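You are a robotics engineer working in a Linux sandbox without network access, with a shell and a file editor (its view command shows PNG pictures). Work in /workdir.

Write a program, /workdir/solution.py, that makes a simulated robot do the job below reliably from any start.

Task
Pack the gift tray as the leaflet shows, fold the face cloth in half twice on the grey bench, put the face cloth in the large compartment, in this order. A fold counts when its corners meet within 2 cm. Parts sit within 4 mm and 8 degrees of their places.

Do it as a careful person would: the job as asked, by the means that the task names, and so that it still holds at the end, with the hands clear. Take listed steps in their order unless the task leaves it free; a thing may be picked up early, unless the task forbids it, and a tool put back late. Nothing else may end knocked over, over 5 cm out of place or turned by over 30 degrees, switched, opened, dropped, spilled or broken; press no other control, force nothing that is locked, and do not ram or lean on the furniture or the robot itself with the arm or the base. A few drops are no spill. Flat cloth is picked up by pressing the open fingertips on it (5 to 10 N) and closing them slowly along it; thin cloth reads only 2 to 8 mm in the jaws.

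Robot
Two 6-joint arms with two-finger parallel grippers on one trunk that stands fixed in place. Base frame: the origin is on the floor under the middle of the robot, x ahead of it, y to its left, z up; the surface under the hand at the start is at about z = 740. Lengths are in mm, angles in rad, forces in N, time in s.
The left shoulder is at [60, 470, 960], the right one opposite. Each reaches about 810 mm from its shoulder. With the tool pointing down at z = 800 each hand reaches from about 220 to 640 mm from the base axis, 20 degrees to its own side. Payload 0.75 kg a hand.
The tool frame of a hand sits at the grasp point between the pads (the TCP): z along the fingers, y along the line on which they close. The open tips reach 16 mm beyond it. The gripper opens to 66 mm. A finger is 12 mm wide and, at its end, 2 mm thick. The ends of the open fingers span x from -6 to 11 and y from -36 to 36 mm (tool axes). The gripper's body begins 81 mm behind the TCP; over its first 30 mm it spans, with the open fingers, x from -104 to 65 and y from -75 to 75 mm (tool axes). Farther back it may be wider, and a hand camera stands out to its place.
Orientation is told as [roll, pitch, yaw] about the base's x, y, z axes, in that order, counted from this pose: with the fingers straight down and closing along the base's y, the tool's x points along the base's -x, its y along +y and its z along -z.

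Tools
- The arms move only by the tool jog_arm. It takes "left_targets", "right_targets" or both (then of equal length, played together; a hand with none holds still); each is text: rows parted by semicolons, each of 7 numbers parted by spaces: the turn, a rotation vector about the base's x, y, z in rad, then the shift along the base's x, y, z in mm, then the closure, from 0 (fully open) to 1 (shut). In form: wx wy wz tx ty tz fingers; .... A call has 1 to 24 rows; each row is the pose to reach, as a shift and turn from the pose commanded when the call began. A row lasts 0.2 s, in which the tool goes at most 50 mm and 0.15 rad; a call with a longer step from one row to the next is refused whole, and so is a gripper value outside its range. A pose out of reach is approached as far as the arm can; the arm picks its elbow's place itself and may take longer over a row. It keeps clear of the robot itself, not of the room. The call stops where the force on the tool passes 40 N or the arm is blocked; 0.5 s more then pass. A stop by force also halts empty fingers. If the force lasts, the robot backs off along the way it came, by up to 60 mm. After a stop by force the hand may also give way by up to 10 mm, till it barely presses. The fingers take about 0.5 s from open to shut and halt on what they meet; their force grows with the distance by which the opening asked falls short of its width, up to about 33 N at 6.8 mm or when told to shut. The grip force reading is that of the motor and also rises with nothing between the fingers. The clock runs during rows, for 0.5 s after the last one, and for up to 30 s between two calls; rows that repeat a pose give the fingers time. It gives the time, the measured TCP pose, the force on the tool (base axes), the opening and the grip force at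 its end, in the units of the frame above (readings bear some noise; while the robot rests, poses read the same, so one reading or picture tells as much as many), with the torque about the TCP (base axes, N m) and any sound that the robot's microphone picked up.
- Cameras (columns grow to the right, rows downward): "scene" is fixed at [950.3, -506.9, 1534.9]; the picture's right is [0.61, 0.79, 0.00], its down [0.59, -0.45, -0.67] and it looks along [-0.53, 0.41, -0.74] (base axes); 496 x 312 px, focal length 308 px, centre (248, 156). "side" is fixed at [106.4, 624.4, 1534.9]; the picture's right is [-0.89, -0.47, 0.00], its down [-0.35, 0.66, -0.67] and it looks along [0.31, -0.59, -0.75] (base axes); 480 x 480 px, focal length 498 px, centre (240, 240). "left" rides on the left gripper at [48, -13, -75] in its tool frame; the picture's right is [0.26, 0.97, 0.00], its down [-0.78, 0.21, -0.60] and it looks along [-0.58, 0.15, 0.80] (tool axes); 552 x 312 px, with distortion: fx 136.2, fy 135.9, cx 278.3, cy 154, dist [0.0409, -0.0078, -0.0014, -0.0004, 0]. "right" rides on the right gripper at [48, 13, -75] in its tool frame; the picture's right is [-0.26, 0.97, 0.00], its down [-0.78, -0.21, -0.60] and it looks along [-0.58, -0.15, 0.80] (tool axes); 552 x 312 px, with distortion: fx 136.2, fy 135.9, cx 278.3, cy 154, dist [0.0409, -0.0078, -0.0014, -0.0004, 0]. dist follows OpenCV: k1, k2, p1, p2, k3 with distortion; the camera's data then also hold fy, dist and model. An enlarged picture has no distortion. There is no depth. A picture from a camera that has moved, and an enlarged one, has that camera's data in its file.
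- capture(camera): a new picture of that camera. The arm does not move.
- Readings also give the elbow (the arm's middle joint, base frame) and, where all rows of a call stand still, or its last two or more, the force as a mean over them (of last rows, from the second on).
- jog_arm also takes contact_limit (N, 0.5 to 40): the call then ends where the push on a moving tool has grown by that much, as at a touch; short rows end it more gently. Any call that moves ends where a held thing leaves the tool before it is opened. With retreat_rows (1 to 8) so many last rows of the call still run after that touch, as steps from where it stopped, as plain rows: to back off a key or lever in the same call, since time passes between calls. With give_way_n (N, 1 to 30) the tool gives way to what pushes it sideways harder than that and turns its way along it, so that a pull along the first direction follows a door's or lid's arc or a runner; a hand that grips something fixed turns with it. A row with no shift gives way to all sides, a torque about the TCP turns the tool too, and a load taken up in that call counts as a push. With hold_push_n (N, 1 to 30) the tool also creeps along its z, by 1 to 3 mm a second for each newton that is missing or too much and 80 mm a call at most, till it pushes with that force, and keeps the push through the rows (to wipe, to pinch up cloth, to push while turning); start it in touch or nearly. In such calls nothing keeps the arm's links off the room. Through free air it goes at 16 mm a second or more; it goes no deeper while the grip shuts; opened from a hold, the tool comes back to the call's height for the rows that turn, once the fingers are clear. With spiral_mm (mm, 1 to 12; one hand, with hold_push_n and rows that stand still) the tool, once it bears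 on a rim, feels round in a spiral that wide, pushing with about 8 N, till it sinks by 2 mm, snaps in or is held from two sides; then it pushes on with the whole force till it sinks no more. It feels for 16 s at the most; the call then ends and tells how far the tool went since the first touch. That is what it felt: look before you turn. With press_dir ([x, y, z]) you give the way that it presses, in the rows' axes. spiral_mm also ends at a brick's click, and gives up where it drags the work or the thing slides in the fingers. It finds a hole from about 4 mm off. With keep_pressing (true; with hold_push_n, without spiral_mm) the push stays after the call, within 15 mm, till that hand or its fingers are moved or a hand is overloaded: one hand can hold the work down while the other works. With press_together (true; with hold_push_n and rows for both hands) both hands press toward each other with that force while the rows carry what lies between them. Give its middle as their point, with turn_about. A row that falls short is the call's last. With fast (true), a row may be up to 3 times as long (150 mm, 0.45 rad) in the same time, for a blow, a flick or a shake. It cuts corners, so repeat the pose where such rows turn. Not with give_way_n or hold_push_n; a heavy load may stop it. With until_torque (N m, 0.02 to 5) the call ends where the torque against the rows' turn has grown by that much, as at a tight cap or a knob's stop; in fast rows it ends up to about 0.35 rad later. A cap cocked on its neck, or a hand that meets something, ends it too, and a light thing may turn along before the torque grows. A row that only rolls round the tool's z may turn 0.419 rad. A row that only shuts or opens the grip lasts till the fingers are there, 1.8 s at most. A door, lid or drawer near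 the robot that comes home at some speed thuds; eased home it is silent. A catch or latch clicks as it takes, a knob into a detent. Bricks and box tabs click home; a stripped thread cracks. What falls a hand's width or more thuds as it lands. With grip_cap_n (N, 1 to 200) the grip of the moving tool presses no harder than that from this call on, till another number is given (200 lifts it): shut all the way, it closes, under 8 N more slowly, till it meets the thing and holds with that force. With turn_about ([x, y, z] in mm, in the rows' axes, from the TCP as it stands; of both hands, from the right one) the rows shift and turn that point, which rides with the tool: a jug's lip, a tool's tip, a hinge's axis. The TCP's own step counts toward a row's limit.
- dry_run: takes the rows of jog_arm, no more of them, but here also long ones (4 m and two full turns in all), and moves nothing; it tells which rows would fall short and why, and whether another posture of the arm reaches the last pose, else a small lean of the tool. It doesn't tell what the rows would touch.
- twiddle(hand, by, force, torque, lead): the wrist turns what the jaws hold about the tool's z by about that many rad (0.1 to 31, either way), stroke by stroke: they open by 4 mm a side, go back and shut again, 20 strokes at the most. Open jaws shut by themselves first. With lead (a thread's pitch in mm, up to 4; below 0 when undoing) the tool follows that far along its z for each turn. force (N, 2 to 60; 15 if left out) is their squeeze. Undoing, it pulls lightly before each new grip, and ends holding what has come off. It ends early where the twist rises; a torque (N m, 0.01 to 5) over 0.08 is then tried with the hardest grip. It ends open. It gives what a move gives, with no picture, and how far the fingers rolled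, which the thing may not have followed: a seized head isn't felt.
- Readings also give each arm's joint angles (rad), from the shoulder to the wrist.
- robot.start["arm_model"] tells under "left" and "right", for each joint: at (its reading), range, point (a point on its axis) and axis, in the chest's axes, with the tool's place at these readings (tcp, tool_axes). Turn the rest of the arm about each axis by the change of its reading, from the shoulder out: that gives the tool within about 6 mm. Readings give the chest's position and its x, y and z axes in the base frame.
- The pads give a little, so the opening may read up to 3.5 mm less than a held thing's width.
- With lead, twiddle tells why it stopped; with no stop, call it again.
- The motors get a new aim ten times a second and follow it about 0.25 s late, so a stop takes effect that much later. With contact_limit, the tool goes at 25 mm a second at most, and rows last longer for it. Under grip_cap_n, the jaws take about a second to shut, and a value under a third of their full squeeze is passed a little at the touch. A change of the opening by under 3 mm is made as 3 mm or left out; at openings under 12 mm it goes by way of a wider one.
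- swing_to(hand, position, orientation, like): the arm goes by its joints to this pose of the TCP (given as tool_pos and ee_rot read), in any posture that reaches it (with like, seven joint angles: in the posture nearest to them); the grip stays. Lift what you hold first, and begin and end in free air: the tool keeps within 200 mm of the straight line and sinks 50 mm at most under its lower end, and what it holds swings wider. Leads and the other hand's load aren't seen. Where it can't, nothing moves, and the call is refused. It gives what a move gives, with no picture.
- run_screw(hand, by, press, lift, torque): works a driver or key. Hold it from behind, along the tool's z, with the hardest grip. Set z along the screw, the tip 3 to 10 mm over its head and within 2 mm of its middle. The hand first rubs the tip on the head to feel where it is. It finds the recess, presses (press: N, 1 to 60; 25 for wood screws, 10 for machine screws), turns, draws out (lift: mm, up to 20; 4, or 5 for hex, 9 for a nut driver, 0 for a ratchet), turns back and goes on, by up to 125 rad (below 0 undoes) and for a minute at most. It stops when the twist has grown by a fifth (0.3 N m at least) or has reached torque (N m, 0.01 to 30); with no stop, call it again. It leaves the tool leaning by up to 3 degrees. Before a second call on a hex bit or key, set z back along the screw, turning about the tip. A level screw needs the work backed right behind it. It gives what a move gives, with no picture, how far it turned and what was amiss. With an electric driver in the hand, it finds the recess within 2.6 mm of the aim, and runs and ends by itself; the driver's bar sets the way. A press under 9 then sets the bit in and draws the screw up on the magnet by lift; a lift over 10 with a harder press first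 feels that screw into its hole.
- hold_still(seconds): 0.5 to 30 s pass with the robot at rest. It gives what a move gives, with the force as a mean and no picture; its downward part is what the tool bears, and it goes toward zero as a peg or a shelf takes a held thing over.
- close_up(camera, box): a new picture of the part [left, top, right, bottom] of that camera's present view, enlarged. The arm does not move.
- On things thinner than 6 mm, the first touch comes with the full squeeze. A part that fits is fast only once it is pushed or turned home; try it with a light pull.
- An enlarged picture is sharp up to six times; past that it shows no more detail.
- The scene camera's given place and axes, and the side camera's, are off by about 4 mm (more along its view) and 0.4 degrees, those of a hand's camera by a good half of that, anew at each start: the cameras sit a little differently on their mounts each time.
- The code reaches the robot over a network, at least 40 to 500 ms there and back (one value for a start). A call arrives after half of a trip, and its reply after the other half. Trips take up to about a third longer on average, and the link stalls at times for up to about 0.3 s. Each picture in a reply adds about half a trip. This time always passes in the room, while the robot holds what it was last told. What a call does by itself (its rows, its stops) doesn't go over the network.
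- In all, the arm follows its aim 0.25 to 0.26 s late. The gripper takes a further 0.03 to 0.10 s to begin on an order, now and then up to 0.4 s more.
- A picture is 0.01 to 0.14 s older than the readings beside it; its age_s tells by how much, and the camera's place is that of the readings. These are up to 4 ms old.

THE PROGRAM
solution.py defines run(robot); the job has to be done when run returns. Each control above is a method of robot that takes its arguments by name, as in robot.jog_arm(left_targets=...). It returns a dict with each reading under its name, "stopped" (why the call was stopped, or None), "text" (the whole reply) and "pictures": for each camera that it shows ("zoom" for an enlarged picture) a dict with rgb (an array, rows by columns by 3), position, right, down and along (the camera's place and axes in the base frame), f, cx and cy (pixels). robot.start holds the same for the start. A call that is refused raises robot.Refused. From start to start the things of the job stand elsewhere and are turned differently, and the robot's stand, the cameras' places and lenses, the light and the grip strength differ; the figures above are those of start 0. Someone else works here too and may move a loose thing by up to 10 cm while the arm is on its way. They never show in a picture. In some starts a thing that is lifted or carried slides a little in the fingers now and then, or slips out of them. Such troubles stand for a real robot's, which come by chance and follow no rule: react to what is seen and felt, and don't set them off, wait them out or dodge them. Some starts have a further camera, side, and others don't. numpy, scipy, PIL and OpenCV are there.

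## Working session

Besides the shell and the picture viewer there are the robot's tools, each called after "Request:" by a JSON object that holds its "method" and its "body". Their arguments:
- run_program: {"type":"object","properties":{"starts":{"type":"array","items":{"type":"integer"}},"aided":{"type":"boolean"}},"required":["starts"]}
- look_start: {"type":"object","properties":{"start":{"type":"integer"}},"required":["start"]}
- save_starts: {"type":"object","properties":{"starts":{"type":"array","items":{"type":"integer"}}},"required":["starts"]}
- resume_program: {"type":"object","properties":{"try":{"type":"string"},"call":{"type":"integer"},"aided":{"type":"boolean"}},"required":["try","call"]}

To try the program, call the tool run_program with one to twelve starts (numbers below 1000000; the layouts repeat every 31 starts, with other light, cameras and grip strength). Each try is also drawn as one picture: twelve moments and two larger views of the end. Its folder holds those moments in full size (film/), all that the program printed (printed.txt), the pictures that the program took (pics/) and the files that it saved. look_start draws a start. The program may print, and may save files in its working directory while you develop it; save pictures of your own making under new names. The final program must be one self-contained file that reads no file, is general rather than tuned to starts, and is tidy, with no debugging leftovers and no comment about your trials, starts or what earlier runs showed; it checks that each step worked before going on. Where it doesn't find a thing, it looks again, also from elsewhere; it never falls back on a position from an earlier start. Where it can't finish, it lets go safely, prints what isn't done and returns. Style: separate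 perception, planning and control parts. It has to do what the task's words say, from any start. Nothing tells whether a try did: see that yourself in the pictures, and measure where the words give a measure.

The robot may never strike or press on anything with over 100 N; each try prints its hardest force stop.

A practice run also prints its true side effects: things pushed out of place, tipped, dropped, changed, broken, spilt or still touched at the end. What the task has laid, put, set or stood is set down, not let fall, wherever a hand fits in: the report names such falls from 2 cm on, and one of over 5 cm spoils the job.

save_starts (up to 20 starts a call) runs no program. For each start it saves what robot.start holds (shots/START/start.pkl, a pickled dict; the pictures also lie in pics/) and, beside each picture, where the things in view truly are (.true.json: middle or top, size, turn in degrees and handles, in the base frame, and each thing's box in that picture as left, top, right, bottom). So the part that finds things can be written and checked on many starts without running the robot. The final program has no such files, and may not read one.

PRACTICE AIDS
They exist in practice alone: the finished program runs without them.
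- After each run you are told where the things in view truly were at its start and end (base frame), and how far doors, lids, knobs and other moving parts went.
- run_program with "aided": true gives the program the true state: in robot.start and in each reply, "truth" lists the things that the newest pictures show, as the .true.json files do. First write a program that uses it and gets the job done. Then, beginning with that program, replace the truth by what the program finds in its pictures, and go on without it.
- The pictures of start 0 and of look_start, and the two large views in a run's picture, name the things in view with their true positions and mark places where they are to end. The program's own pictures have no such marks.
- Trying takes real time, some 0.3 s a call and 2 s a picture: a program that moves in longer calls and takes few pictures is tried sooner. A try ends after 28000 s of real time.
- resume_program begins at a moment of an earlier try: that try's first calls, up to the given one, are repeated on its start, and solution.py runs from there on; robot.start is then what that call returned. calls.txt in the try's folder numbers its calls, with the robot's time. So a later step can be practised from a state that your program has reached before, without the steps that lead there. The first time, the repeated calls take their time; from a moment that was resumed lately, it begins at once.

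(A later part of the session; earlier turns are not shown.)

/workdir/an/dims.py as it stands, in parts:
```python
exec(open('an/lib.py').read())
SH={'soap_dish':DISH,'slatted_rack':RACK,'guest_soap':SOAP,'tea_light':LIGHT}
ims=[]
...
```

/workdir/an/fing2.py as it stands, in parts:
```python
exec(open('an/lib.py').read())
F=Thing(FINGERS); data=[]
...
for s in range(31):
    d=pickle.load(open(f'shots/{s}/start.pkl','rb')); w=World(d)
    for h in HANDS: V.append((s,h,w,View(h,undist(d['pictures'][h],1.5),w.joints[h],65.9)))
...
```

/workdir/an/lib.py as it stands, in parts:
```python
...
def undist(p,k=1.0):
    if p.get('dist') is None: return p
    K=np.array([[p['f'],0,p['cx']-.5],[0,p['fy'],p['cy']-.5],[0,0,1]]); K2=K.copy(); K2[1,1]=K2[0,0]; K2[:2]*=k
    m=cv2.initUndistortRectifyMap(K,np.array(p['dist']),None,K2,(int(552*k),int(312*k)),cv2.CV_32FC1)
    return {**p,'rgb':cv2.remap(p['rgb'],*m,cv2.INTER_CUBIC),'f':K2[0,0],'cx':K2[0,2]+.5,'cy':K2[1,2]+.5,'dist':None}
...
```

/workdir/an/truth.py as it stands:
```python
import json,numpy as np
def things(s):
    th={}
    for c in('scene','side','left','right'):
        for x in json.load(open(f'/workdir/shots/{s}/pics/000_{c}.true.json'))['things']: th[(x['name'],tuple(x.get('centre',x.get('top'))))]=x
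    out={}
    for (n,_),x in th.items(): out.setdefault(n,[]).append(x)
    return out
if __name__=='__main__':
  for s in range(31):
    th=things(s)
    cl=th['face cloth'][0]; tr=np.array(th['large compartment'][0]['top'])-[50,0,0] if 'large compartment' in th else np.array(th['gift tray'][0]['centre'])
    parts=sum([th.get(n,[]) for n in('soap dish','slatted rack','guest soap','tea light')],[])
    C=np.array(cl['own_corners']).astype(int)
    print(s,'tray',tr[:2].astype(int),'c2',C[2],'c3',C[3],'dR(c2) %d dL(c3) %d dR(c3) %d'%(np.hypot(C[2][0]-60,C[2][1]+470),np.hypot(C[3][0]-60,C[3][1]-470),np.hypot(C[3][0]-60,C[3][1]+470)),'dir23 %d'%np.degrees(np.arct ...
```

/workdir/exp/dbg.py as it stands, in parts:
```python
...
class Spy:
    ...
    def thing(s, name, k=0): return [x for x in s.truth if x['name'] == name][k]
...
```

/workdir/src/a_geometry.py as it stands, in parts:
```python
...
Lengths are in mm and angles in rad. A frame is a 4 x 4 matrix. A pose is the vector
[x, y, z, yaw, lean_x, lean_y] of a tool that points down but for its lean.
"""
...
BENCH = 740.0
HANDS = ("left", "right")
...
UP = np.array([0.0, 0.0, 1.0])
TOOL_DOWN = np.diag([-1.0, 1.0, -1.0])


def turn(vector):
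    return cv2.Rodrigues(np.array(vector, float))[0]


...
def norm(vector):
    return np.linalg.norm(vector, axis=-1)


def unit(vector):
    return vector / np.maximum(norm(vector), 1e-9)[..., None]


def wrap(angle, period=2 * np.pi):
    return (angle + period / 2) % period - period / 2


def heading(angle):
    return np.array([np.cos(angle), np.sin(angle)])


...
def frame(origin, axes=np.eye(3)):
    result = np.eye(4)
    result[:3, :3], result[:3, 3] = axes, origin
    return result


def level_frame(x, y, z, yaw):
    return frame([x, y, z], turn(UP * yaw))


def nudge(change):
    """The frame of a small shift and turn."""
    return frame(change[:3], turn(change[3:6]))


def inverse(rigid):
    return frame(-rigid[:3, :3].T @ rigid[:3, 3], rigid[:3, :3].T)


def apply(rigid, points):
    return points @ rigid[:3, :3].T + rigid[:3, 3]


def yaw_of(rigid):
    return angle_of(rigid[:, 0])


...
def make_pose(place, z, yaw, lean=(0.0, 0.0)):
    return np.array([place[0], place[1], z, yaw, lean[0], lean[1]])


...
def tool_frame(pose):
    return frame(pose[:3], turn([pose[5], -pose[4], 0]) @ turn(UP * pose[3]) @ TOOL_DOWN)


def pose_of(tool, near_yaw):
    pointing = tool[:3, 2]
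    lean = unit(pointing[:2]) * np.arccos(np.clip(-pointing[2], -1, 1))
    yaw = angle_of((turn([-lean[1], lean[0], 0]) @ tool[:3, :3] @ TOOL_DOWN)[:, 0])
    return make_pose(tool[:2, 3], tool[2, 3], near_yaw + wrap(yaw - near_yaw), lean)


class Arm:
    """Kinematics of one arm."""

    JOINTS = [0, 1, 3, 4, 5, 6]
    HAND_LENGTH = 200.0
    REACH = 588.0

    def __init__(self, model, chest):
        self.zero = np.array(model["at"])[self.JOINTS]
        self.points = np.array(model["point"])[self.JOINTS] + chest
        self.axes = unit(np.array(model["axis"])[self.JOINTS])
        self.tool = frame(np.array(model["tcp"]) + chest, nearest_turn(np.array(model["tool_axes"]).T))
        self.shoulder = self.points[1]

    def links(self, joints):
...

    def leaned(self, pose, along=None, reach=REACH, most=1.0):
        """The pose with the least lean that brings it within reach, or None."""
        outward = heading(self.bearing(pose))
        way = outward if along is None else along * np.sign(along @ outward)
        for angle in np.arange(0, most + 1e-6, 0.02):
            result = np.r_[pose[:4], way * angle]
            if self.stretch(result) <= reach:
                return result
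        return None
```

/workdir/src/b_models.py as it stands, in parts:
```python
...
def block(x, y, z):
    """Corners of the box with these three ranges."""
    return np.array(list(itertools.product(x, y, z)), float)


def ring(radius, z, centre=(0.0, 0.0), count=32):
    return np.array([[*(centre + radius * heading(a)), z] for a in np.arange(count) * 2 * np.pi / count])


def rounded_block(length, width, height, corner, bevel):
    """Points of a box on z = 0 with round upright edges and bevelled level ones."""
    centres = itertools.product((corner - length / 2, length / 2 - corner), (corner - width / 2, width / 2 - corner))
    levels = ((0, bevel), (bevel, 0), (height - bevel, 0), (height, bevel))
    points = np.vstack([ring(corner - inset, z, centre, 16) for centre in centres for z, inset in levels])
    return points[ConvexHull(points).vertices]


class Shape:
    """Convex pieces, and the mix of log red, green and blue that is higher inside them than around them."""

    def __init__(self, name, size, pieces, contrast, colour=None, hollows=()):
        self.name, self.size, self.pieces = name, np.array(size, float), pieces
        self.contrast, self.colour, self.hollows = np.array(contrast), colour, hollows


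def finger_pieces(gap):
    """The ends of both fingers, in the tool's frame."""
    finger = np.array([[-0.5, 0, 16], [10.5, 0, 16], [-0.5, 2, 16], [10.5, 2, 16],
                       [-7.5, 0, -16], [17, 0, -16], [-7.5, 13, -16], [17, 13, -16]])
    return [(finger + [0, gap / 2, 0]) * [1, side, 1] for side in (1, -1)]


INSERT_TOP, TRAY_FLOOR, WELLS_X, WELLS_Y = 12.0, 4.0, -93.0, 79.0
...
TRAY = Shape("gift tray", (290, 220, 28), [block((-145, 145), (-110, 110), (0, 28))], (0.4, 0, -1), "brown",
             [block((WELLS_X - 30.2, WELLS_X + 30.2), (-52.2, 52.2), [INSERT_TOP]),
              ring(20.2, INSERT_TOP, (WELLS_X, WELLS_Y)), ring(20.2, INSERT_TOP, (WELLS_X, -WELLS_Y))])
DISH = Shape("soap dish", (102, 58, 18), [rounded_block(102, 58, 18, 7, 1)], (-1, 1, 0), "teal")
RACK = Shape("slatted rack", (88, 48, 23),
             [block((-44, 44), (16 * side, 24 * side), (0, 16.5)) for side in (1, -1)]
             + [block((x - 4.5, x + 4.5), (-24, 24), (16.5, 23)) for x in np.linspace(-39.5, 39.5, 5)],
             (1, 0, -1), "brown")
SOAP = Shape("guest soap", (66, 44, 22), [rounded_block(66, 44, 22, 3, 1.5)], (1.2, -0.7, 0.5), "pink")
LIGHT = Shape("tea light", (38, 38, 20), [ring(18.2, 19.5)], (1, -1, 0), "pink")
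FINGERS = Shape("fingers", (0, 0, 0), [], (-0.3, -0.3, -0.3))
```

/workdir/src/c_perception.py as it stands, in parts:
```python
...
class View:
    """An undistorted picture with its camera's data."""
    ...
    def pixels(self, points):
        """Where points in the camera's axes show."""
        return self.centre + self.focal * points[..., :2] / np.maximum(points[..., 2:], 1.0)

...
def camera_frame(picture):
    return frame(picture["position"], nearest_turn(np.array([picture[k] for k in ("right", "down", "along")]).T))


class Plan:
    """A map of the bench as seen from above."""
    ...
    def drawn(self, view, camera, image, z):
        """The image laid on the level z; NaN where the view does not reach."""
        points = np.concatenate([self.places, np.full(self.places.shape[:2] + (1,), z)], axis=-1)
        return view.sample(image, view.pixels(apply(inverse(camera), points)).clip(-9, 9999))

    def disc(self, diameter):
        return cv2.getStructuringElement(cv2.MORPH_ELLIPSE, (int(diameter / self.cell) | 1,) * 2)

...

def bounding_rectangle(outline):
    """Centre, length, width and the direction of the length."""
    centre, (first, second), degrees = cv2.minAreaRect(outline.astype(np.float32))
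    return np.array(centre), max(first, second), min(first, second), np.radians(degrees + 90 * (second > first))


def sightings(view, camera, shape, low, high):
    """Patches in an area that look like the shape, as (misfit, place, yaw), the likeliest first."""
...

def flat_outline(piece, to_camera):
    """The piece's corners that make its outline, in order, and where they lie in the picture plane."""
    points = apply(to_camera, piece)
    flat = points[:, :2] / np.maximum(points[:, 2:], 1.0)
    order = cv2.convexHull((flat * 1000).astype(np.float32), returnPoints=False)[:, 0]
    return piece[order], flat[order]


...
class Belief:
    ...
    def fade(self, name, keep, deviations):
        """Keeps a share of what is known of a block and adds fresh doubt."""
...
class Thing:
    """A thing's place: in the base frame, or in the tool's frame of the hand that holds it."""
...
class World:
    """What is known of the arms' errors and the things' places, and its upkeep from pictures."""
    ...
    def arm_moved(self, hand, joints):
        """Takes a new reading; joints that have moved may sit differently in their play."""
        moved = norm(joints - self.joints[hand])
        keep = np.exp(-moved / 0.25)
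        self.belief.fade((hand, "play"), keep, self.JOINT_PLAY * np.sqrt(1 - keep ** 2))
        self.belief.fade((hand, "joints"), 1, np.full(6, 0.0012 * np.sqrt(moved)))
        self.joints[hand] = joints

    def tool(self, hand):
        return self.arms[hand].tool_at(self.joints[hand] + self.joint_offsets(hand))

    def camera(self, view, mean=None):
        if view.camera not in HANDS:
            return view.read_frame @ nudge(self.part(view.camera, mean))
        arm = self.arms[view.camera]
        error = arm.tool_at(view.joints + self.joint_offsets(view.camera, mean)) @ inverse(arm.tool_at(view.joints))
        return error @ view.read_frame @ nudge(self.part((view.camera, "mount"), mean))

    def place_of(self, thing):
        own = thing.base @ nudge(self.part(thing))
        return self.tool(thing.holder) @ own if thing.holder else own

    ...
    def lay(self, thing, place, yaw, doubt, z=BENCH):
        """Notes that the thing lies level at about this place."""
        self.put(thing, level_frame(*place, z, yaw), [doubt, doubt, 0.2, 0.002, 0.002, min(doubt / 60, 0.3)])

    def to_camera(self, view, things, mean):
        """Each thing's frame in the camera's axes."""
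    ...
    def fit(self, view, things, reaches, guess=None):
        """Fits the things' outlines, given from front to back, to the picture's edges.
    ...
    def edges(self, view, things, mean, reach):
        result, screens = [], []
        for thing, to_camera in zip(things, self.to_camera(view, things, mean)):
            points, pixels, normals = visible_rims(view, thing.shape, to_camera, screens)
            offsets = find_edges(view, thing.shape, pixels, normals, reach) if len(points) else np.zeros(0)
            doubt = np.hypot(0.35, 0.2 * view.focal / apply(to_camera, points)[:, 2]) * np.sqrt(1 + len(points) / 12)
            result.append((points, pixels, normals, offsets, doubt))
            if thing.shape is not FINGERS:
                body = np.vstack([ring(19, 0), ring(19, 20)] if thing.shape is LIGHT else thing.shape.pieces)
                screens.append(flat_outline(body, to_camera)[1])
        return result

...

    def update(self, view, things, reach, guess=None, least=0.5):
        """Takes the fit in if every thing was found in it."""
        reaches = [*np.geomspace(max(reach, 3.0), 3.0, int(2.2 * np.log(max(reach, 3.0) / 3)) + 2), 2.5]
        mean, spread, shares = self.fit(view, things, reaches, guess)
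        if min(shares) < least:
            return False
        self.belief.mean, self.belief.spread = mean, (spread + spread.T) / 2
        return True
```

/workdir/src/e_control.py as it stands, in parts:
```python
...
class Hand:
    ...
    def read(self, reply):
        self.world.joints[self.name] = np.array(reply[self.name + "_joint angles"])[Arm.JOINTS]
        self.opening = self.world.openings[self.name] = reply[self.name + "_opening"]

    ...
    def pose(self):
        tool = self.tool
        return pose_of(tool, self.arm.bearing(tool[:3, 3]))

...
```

View /workdir/tmp/m.png

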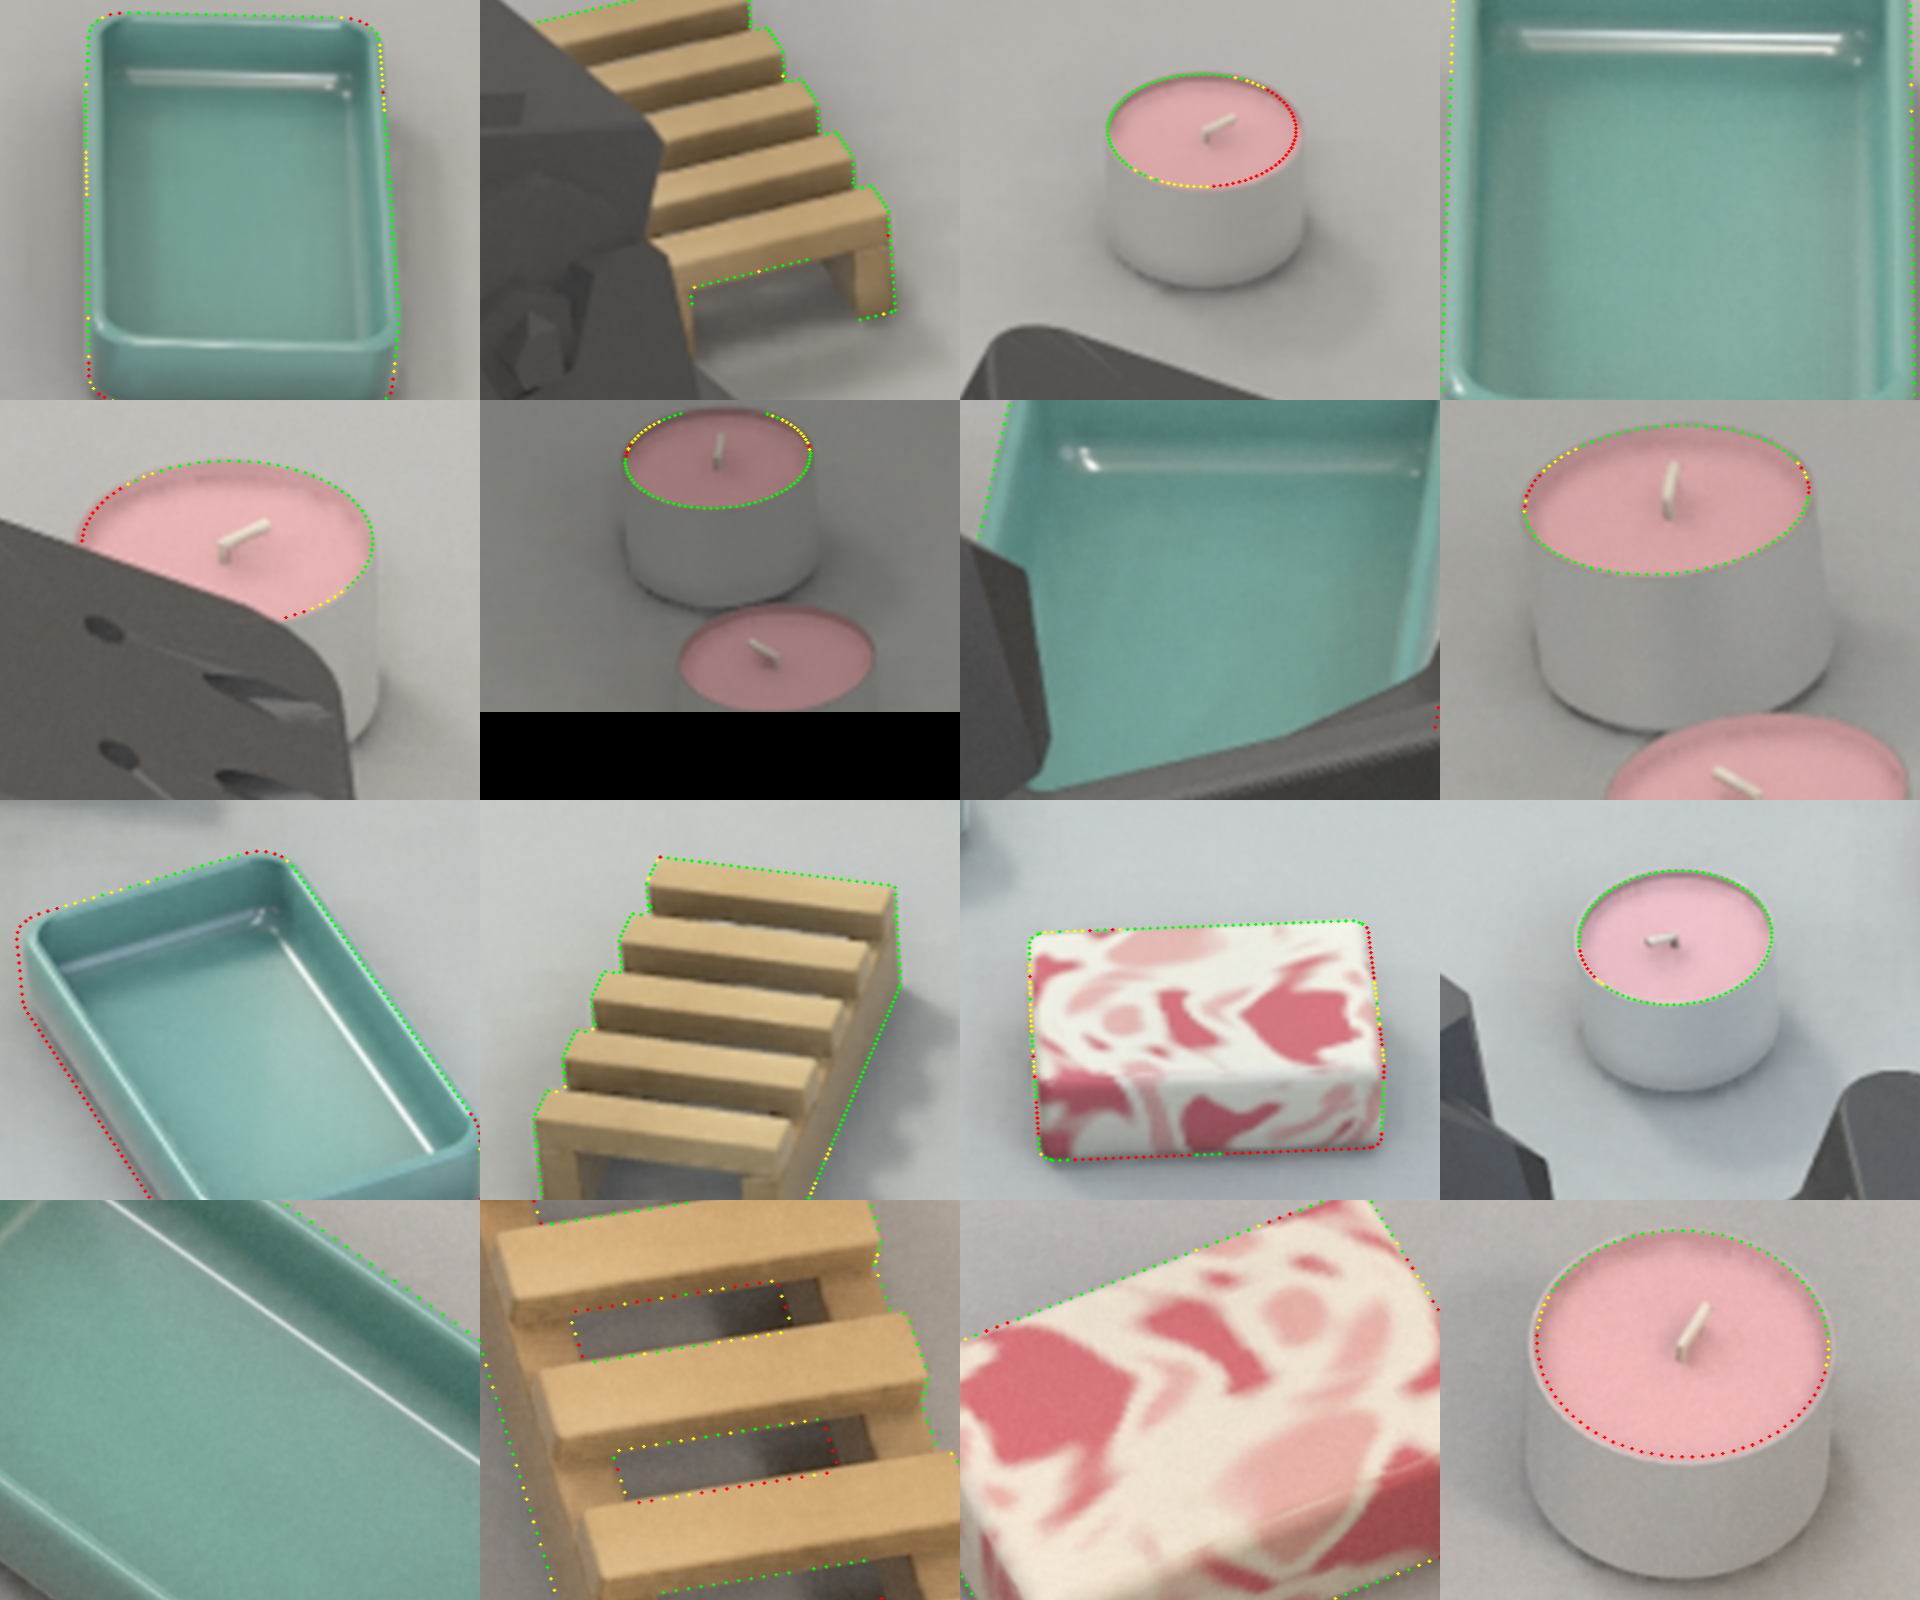

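```bash
cd /workdir; python3 - <<'E'
s=open('src/b_models.py').read()
a=s.index("def rounded_block"); b=s.index("class Shape")
s=s[:a]+'''def rounded_block(length, width, height, corner, foot, brim):
    """Points of a box on z = 0 whose upright, lower and upper edges are rounded with these radii."""
    centres = itertools.product((corner - length / 2, length / 2 - corner), (corner - width / 2, width / 2 - corner))
    levels = [(z, radius * inset) for rise, inset in ((0, 1), (0.3, 0.3), (1, 0))
              for z, radius in ((rise * foot, foot), (height - rise * brim, brim))]
    points = np.vstack([ring(corner - inset, z, centre, 16) for centre in centres for z, inset in levels])
    return points[ConvexHull(points).vertices]


'''+s[b:]
a=s.index("    finger = np.array"); b=s.index("    return [(finger")
s=s[:a]+'''    finger = np.array([[-1.6, 0.2, 16], [8.2, 0.2, 16], [-1.6, 2.2, 16], [8.2, 2.2, 16],
                       [-13, 3.3, -16], [14.4, 3.3, -16], [-13, 17.2, -16], [14.4, 17.2, -16]])
'''+s[b:]
s=s.replace("rounded_block(102, 58, 18, 7, 1)","rounded_block(102, 58, 18, 8, 3, 1.5)").replace("rounded_block(66, 44, 22, 3, 1.5)","rounded_block(66, 44, 22, 3, 2.5, 2.5)").replace("(38, 38, 20), [ring(18.2, 19.5)]","(38, 38, 24), [ring(18.4, 24)]")
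open('src/b_models.py','w').write(s)
s=open('src/c_perception.py').read(); s=s.replace("ring(19, 20)]","ring(19, 24)]"); open('src/c_perception.py','w').write(s)
E
cat > an/dims2.py <<'E'
exec(open('an/lib.py').read())
def dist(v,pieces,T,q):
    out=[]
    for pc in pieces:
        O=v.centre+v.focal*flat_outline(pc,T)[1]; sd=unit(np.roll(O,-1,0)-O); off=q[:,None]-O
        out.append((-(sd[:,0]*off[...,1]-sd[:,1]*off[...,0])).max(1))
    return np.min(out,0)
def rack(p): return [block((-44,44),(p[0]*s,24*s),(0,p[1])) for s in(1,-1)]+[block((x-p[2]/2,x+p[2]/2),(-24,24),(p[1],p[3])) for x in np.linspace(-44+p[2]/2,44-p[2]/2,5)]
for k,sh,mk,p0 in(('soap_dish',DISH,lambda p:[rounded_block(102,58,18,*p)],[8,3,1.5]),('guest_soap',SOAP,lambda p:[rounded_block(66,44,22,max(p)+.01,p[1],p[2])],[3,2.5,2.5]),('slatted_rack',RACK,rack,[16,16.5,9,23]),('tea_light',LIGHT,lambda p:[ring(p[0],24)],[18.4])):
    V=[]
    for f in sorted(glob.glob('runs/005_*/s*_s[ci]*_%s.pkl'%k)):
        st=pickle.load(open(f.rsplit('/',1)[0]+'/start.pkl','rb')); p=pickle.load(open(f,'rb')); w=World(st); v=View('scene',p); t=[x for x in p['truth'] if x['name']==sh.name]
        cam=w.camera(v); t=min(t,key=lambda x:norm(v.pixels(apply(inverse(cam),np.array(x['centre'])))-[248,156]))
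        c=np.array(t['centre'][:2]); S=sightings(v,cam,sh,c-100,c+100)
        if not S: continue
        T=Thing(sh); w.lay(T,S[0][1],S[0][2],10); w.belief.fade('scene',0,[.01]*3+[1e-5]*3)
        m,_,q=w.fit(v,[T],[12,8,5,3,3,2.5]); P,u,n,o,_=w.edges(v,[T],m,5)[0]; ok=~np.isnan(o); TT=w.to_camera(v,[T],m)[0]
        V.append((v,TT,u[ok]+n[ok]*o[ok,None],TT[2,3]/v.focal))
    n=len(p0)
    def res(y): return np.concatenate([dist(v,mk(y[:n]),T@nudge(np.r_[y[n+3*i:n+3*i+2],0,0,0,y[n+3*i+2]/50]),q)*s for i,(v,T,q,s) in enumerate(V)])
    r=least_squares(res,np.r_[p0,np.zeros(3*len(V))],loss='cauchy',f_scale=.2); print(k,len(V),r.x[:n],np.percentile(abs(r.fun),[50,90]),np.median(r.fun))
E
python3 an/dims2.py
```

```text
soap_dish 5 [8.53 5.76 2.21] [0.19 1.05] -0.02617329354840784
guest_soap 2 [3.09 2.37 4.2 ] [0.22 0.92] -0.12979906342949452
slatted_rack 3 [16.04 14.18  9.77 20.23] [0.11 0.71] -0.02264206260824091
tea_light 6 [18.58] [0.11 0.34] 0.0015554389357274483
```

```bash
cd /workdir; python3 - <<'E'
s=open('src/a_geometry.py').read()
s=s.replace('''[x, y, z, yaw, lean_x, lean_y] of a tool that points down but for its lean.''','''[x, y, z, yaw, lean_x, lean_y] of the fingertips of a tool that points down but for its lean.''')
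s=s.replace('''TOOL_DOWN = np.diag([-1.0, 1.0, -1.0])
''','''TOOL_DOWN = np.diag([-1.0, 1.0, -1.0])
FINGERTIPS = np.array([3.3, 0.0, 16.0])
''')
s=s.replace('''    return frame(pose[:3], turn([pose[5], -pose[4], 0]) @ turn(UP * pose[3]) @ TOOL_DOWN)
''','''    axes = turn([pose[5], -pose[4], 0]) @ turn(UP * pose[3]) @ TOOL_DOWN
    return frame(pose[:3] - axes @ FINGERTIPS, axes)


def drawn_back(pose, by):
    """The pose moved backward along the fingers."""
    return pose - np.r_[by * tool_frame(pose)[:3, 2], 0, 0, 0]
''')
s=s.replace('''    return make_pose(tool[:2, 3], tool[2, 3], near_yaw + wrap(yaw - near_yaw), lean)''','''    return np.r_[apply(tool, FINGERTIPS), near_yaw + wrap(yaw - near_yaw), lean]''')
a=s.index("\n    def leaned")
s=s[:a]
s=s.replace("    REACH = 588.0\n","")
open('src/a_geometry.py','w').write(s)

s=open('src/b_models.py').read()
s=s.replace("18, 8, 3, 1.5)","18, 8.5, 5, 2)").replace("22, 3, 2.5, 2.5)","22, 3.5, 3, 3)").replace("ring(18.4, 24)","ring(18.5, 24)").replace("(x - 4.5, x + 4.5)","(x - 4.8, x + 4.8)").replace("np.linspace(-39.5, 39.5, 5)","np.linspace(-39.2, 39.2, 5)")
open('src/b_models.py','w').write(s)

s=open('src/c_perception.py').read()
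a=s.index("def bounding_rectangle"); b=s.index("def flat_outline")
s=s[:a]+'''def stencils(shape, yaw, cell):
    """Masks of where the shape's colour should show from above, and where it should not."""
    border = 20 if shape is TRAY else 11
    half = int((norm(shape.size[:2]) / 2 + border) / cell) + 1
    grid = np.stack(np.meshgrid(*[np.arange(-half, half + 1) * cell] * 2), axis=-1)
    x, y = grid @ heading(yaw), grid @ heading(yaw + np.pi / 2)
    beyond = norm(grid) - 19 if shape is LIGHT else np.maximum(abs(x) - shape.size[0] / 2, abs(y) - shape.size[1] / 2)
    inside, outside = beyond < -1, (beyond > 3) & (beyond < border)
    if shape is TRAY:
        insert = (abs(x - WELLS_X) < 46) & (abs(y) < 104)
        plain = insert & (abs(x - WELLS_X) > 32)
        inside, outside = inside & ~insert, outside | plain
    return inside.astype(np.float32), outside.astype(np.float32)


def sightings(view, camera, shape, low, high, count=3):
    """Places in an area that look like the shape, as (score, place, yaw), the likeliest first."""
    margin = shape.size[0] / 2 + 25
    plan = Plan(np.asarray(low) - margin, np.asarray(high) + margin, 5.0 if shape is TRAY else 2.0)
    z = BENCH + shape.size[2] * (1.0 if shape is LIGHT else 0.6)
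    seen = (plan.drawn(view, camera, view.robot, z) < 0.5).astype(np.float32)
    mask = (plan.drawn(view, camera, view.coloured(shape.colour), z) > 0.5).astype(np.float32)
    if shape not in (TRAY, DISH):
        mask = cv2.morphologyEx(mask, cv2.MORPH_CLOSE, plan.disc(17))
    yaws = [0.0] if shape is LIGHT else np.radians(np.arange(0, 360 if shape is TRAY else 180, 6))
    scores = []
    for yaw in yaws:
        shares = []
        for stencil in stencils(shape, yaw, plan.cell):
            visible, coloured = (cv2.filter2D(image, -1, stencil / stencil.sum(), borderType=cv2.BORDER_CONSTANT)
                                 for image in (seen, mask * seen))
            shares.append((coloured + 0.15 * (1 - visible)) / (visible + 0.3 * (1 - visible)))
        scores.append(shares[0] - shares[1])
    best, which = np.max(scores, axis=0), np.argmax(scores, axis=0)
    best[~((plan.places >= low) & (plan.places <= high)).all(axis=2)] = 0
    result = []
    while len(result) < count and best.max() > 0.42:
        peak = np.unravel_index(best.argmax(), best.shape)
        result.append((best[peak], plan.places[peak], yaws[which[peak]]))
        best[norm(plan.places - plan.places[peak]) < 0.45 * (shape.size[0] + shape.size[1])] = 0
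    return result


'''+s[b:]
a=s.index("    def update(")
s=s[:a]+'''    def update(self, view, things, reach, guess=None, least=0.5):
        """Takes the fit in if every thing was found and the result is believable."""
        reaches = [*np.geomspace(max(reach, 3.0), 3.0, int(2.2 * np.log(max(reach, 3.0) / 3)) + 2), 2.5]
        mean, spread, shares = self.fit(view, things, reaches, guess)
        change = mean - self.belief.mean
        if min(shares) < least or change @ np.linalg.solve(self.belief.spread, change) > 60:
            return False
        self.belief.mean, self.belief.spread = mean, (spread + spread.T) / 2
        return True

    def update_at(self, view, thing, place, yaw):
        """Updates with a thing that was sighted on the bench, whether or not it has been moved."""
        before = (thing.base, self.belief.mean.copy(), self.belief.spread.copy())
        reach = 8 * view.focal / norm(self.camera(view)[:3, 3] - [*place, BENCH])
        period = 2 * np.pi if thing.shape is TRAY else np.pi
        turned = 0.0 if thing.shape is LIGHT else wrap(yaw - yaw_of(thing.base), period)
        guess = self.belief.mean.copy()
        guess[self.belief.blocks[thing]] = [*apply(inverse(thing.base), np.array([*place, BENCH]))[:2], 0, 0, 0, turned]
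        if abs(thing.base[2, 3] - BENCH) < 1 and self.update(view, [thing], reach, guess):
            return True
        self.lay(thing, place, yaw, 20)
        if self.update(view, [thing], reach):
            return True
        thing.base, self.belief.mean, self.belief.spread = before
        return False

    def outline_points(self, thing):
        half = thing.shape.size / 2
        return apply(self.place_of(thing), block((-half[0], half[0]), (-half[1], half[1]), (0, 2 * half[2])))


class Eyes:
    """Takes pictures."""

    def __init__(self, robot, world):
        self.robot, self.world = robot, world

    def look(self, camera, points=None, margin=12):
        """A picture of the camera's whole view, or of the part in which the points show."""
        first = self.robot.start["pictures"][camera]
        size = np.array(first["rgb"].shape[1::-1], float)
        low, high = np.zeros(2), size
        if points is not None:
            place = self.world.tool(camera) @ self.world.mounts[camera] if camera in HANDS else camera_frame(first)
            seen = apply(inverse(place), points)
            pixels = [first["cx"], first["cy"]] + first["f"] * seen[:, :2] / np.maximum(seen[:, 2:], 10)
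            low, high = (pixels.min(axis=0) - margin).clip(0, size), (pixels.max(axis=0) + margin).clip(0, size)
            half = size / 2 * np.clip(max((high - low) / size), 0.3, 1.0)
            middle = ((low + high) / 2).clip(half, size - half)
            low, high = middle - half, middle + half
        reply = self.robot.close_up(camera=camera, box=[round(float(value), 1) for value in (*low, *high)])
        return View(camera, reply["pictures"]["zoom"], self.world.joints.get(camera), self.world.openings.get(camera))
'''
open('src/c_perception.py','w').write(s)

s=open('src/e_control.py').read()
s=s.replace('''        self.world.joints[self.name] = np.array(reply[self.name + "_joint angles"])[Arm.JOINTS]''','''        self.world.arm_moved(self.name, np.array(reply[self.name + "_joint angles"])[Arm.JOINTS])''')
open('src/e_control.py','w').write(s)
E
cat > an/det.py <<'E'
exec(open('an/lib.py').read())
import time
t0=time.time()
for cam in('scene','left'):
  print(cam)
  for s in range(0,31,2):
    d=pickle.load(open(f'shots/{s}/start.pkl','rb')); w=World(d); th=truth_of(s); v=View(cam,undist(d['pictures'][cam]),w.joints.get(cam),65.9); C=w.camera(v); out=[]
    for sh in(TRAY,DISH,RACK,SOAP,LIGHT):
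        S=sightings(v,C,sh,[240,-620],[700,620]); 
        tr=[np.array(x['centre'][:2]) for x in th.get(sh.name,[])] or [np.array(th['large compartment'][0]['top'][:2])-[50,0]]
        out.append(sh.name[-4:]+':'+','.join(('%d' if min(norm(p-t) for t in tr)<45 else '[%d]')%(100*sc) for sc,p,y in S))
    print(s,' '.join('%-22s'%o for o in out))
print(time.time()-t0)
E
python3 an/det.py
python3 - <<'E'
exec(open('/workdir/an/lib.py').read())
G=[]
for s in range(31):
    th=truth_of(s); O=[]
    for n in('soap dish','slatted rack','guest soap','tea light'):
        for x in th[n]:
            l,w_,_=x['size']; P=ring(19,0) if n=='tea light' else np.vstack([np.c_[np.linspace(-l/2,l/2,30),np.full(30,k*w_/2),np.zeros(30)] for k in(1,-1)]+[np.c_[np.full(20,k*l/2),np.linspace(-w_/2,w_/2,20),np.zeros(20)] for k in(1,-1)])
            O.append(apply(level_frame(*x['centre'][:2],0,np.radians(x['yaw'])),P))
    G.append(min(norm(a[:,None]-b).min() for i,a in enumerate(O) for b in O[:i]))
print(np.sort(G).round())
E
```

```text
scene
0 tray:[87],[44]         dish:66                rack:72,[54],[53]      soap:83,[53],[48]      ight:99,98,[65]       
2 tray:[77]              dish:61                rack:86,[54],[54]      soap:76,[58],[54]      ight:94,91,[64]       
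4 tray:95                dish:80                rack:72,[60],[57]      soap:82,[65],[46]      ight:99,91,[57]       
6 tray:[83],[47]         dish:90                rack:76,[53],[53]      soap:89,[61],[59]      ight:90,90,[61]       
8 tray:[75]              dish:89                rack:84,[69],[54]      soap:81,[50],[44]      ight:99,99,[59]       
10 tray:[66]              dish:83                rack:98,[66],[53]      soap:86,[50],[45]      ight:100,100,[60]     
12 tray:81                dish:80                rack:98,[54],[52]      soap:84,[48],[47]      ight:100,98,[70]      
14 tray:[69],[45]         dish:93,[46]           rack:70,[68],[50]      soap:80,[68],[51]      ight:97,90,[65]       
16 tray:70                dish:90                rack:99,[61],[57]      soap:85,[49],[43]      ight:100,99,[61]      
18 tray:[77],[45]         dish:84                rack:98,[61],[60]      soap:77,[50],[49]      ight:100,100,[65]     
20 tray:[80]              dish:60                rack:[78],61,[55]      soap:72,[52],[49]      ight:100,94,[77]      
22 tray:[77]              dish:82                rack:99,[55],[54]      soap:81,[70],[50]      ight:100,100,[72]     
24 tray:[79]              dish:65                rack:72,[52],[52]      soap:82,[52],[48]      ight:100,100,[69]     
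26 tray:85                dish:89                rack:87,[59],[54]      soap:86,[45],[43]      ight:99,96,[57]       
28 tray:[81]              dish:66                rack:83,[54],[53]      soap:78,[55],[51]      ight:94,93,[73]       
30 tray:85                dish:97                rack:89,[54],[53]      soap:89,[52],[49]      ight:100,100,[60]     
left
0 tray:62                dish:94                rack:99,[63],[60]      soap:62,[44],[42]      ight:99,97,[68]       
2 tray:                  dish:73                rack:98                soap:68,[53],[50]      ight:100,100,[84]     
4 tray:[62]              dish:98                rack:90,[62],[45]      soap:86,[47],[43]      ight:97,[63],[61]     
6 tray:[58]              dish:90                rack:100,[50],[44]     soap:90                ight:[64],[52]        
8 tray:[64]              dish:99                rack:99,[51],[44]      soap:83,[66],[66]      ight:96,82,[65]       
10 tray:                  dish:                  rack:80                soap:84,[56]           ight:99,[67],[55]     
12 tray:[57]              dish:71                rack:98,[64],[48]      soap:80,[66],[47]      ight:99,95,[69]       
14 tray:                  dish:74                rack:90,[62]           soap:83,[52],[50]      ight:100,99,[64]      
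16 tray:[68]              dish:94                rack:61,[45]           soap:88,[52],[47]      ight:100,100,[64]     
18 tray:[64],[46]         dish:99                rack:75,[44]           soap:87,[72],[54]      ight:99,89,[65]       
20 tray:[53]              dish:78                rack:91,[56],[52]      soap:83,[50],[50]      ight:100,100,[66]     
22 tray:[61]              dish:43                rack:93,[65],[54]      soap:87,[52],[45]      ight:100,98,[55]      
24 tray:[68]              dish:93                rack:68,[45],[43]      soap:74,[58],[48]      ight:100,99,[68]      
26 tray:[47]              dish:91                rack:99,[53],[49]      soap:84,[53],[52]      ight:100,99,[66]      
28 tray:                  dish:91                rack:79,[63]           soap:[78],[54]         ight:100,92           
30 tray:[48]              dish:95                rack:99,[51],[45]      soap:76,[63],[57]      ight:99,98,[71]       
134.98767971992493
[25. 26. 26. 28. 28. 30. 30. 31. 31. 32. 35. 35. 36. 41. 41. 44. 45. 46. 48. 49. 50. 52. 55. 57. 59. 62. 65. 75. 78. 81. 89.]
```

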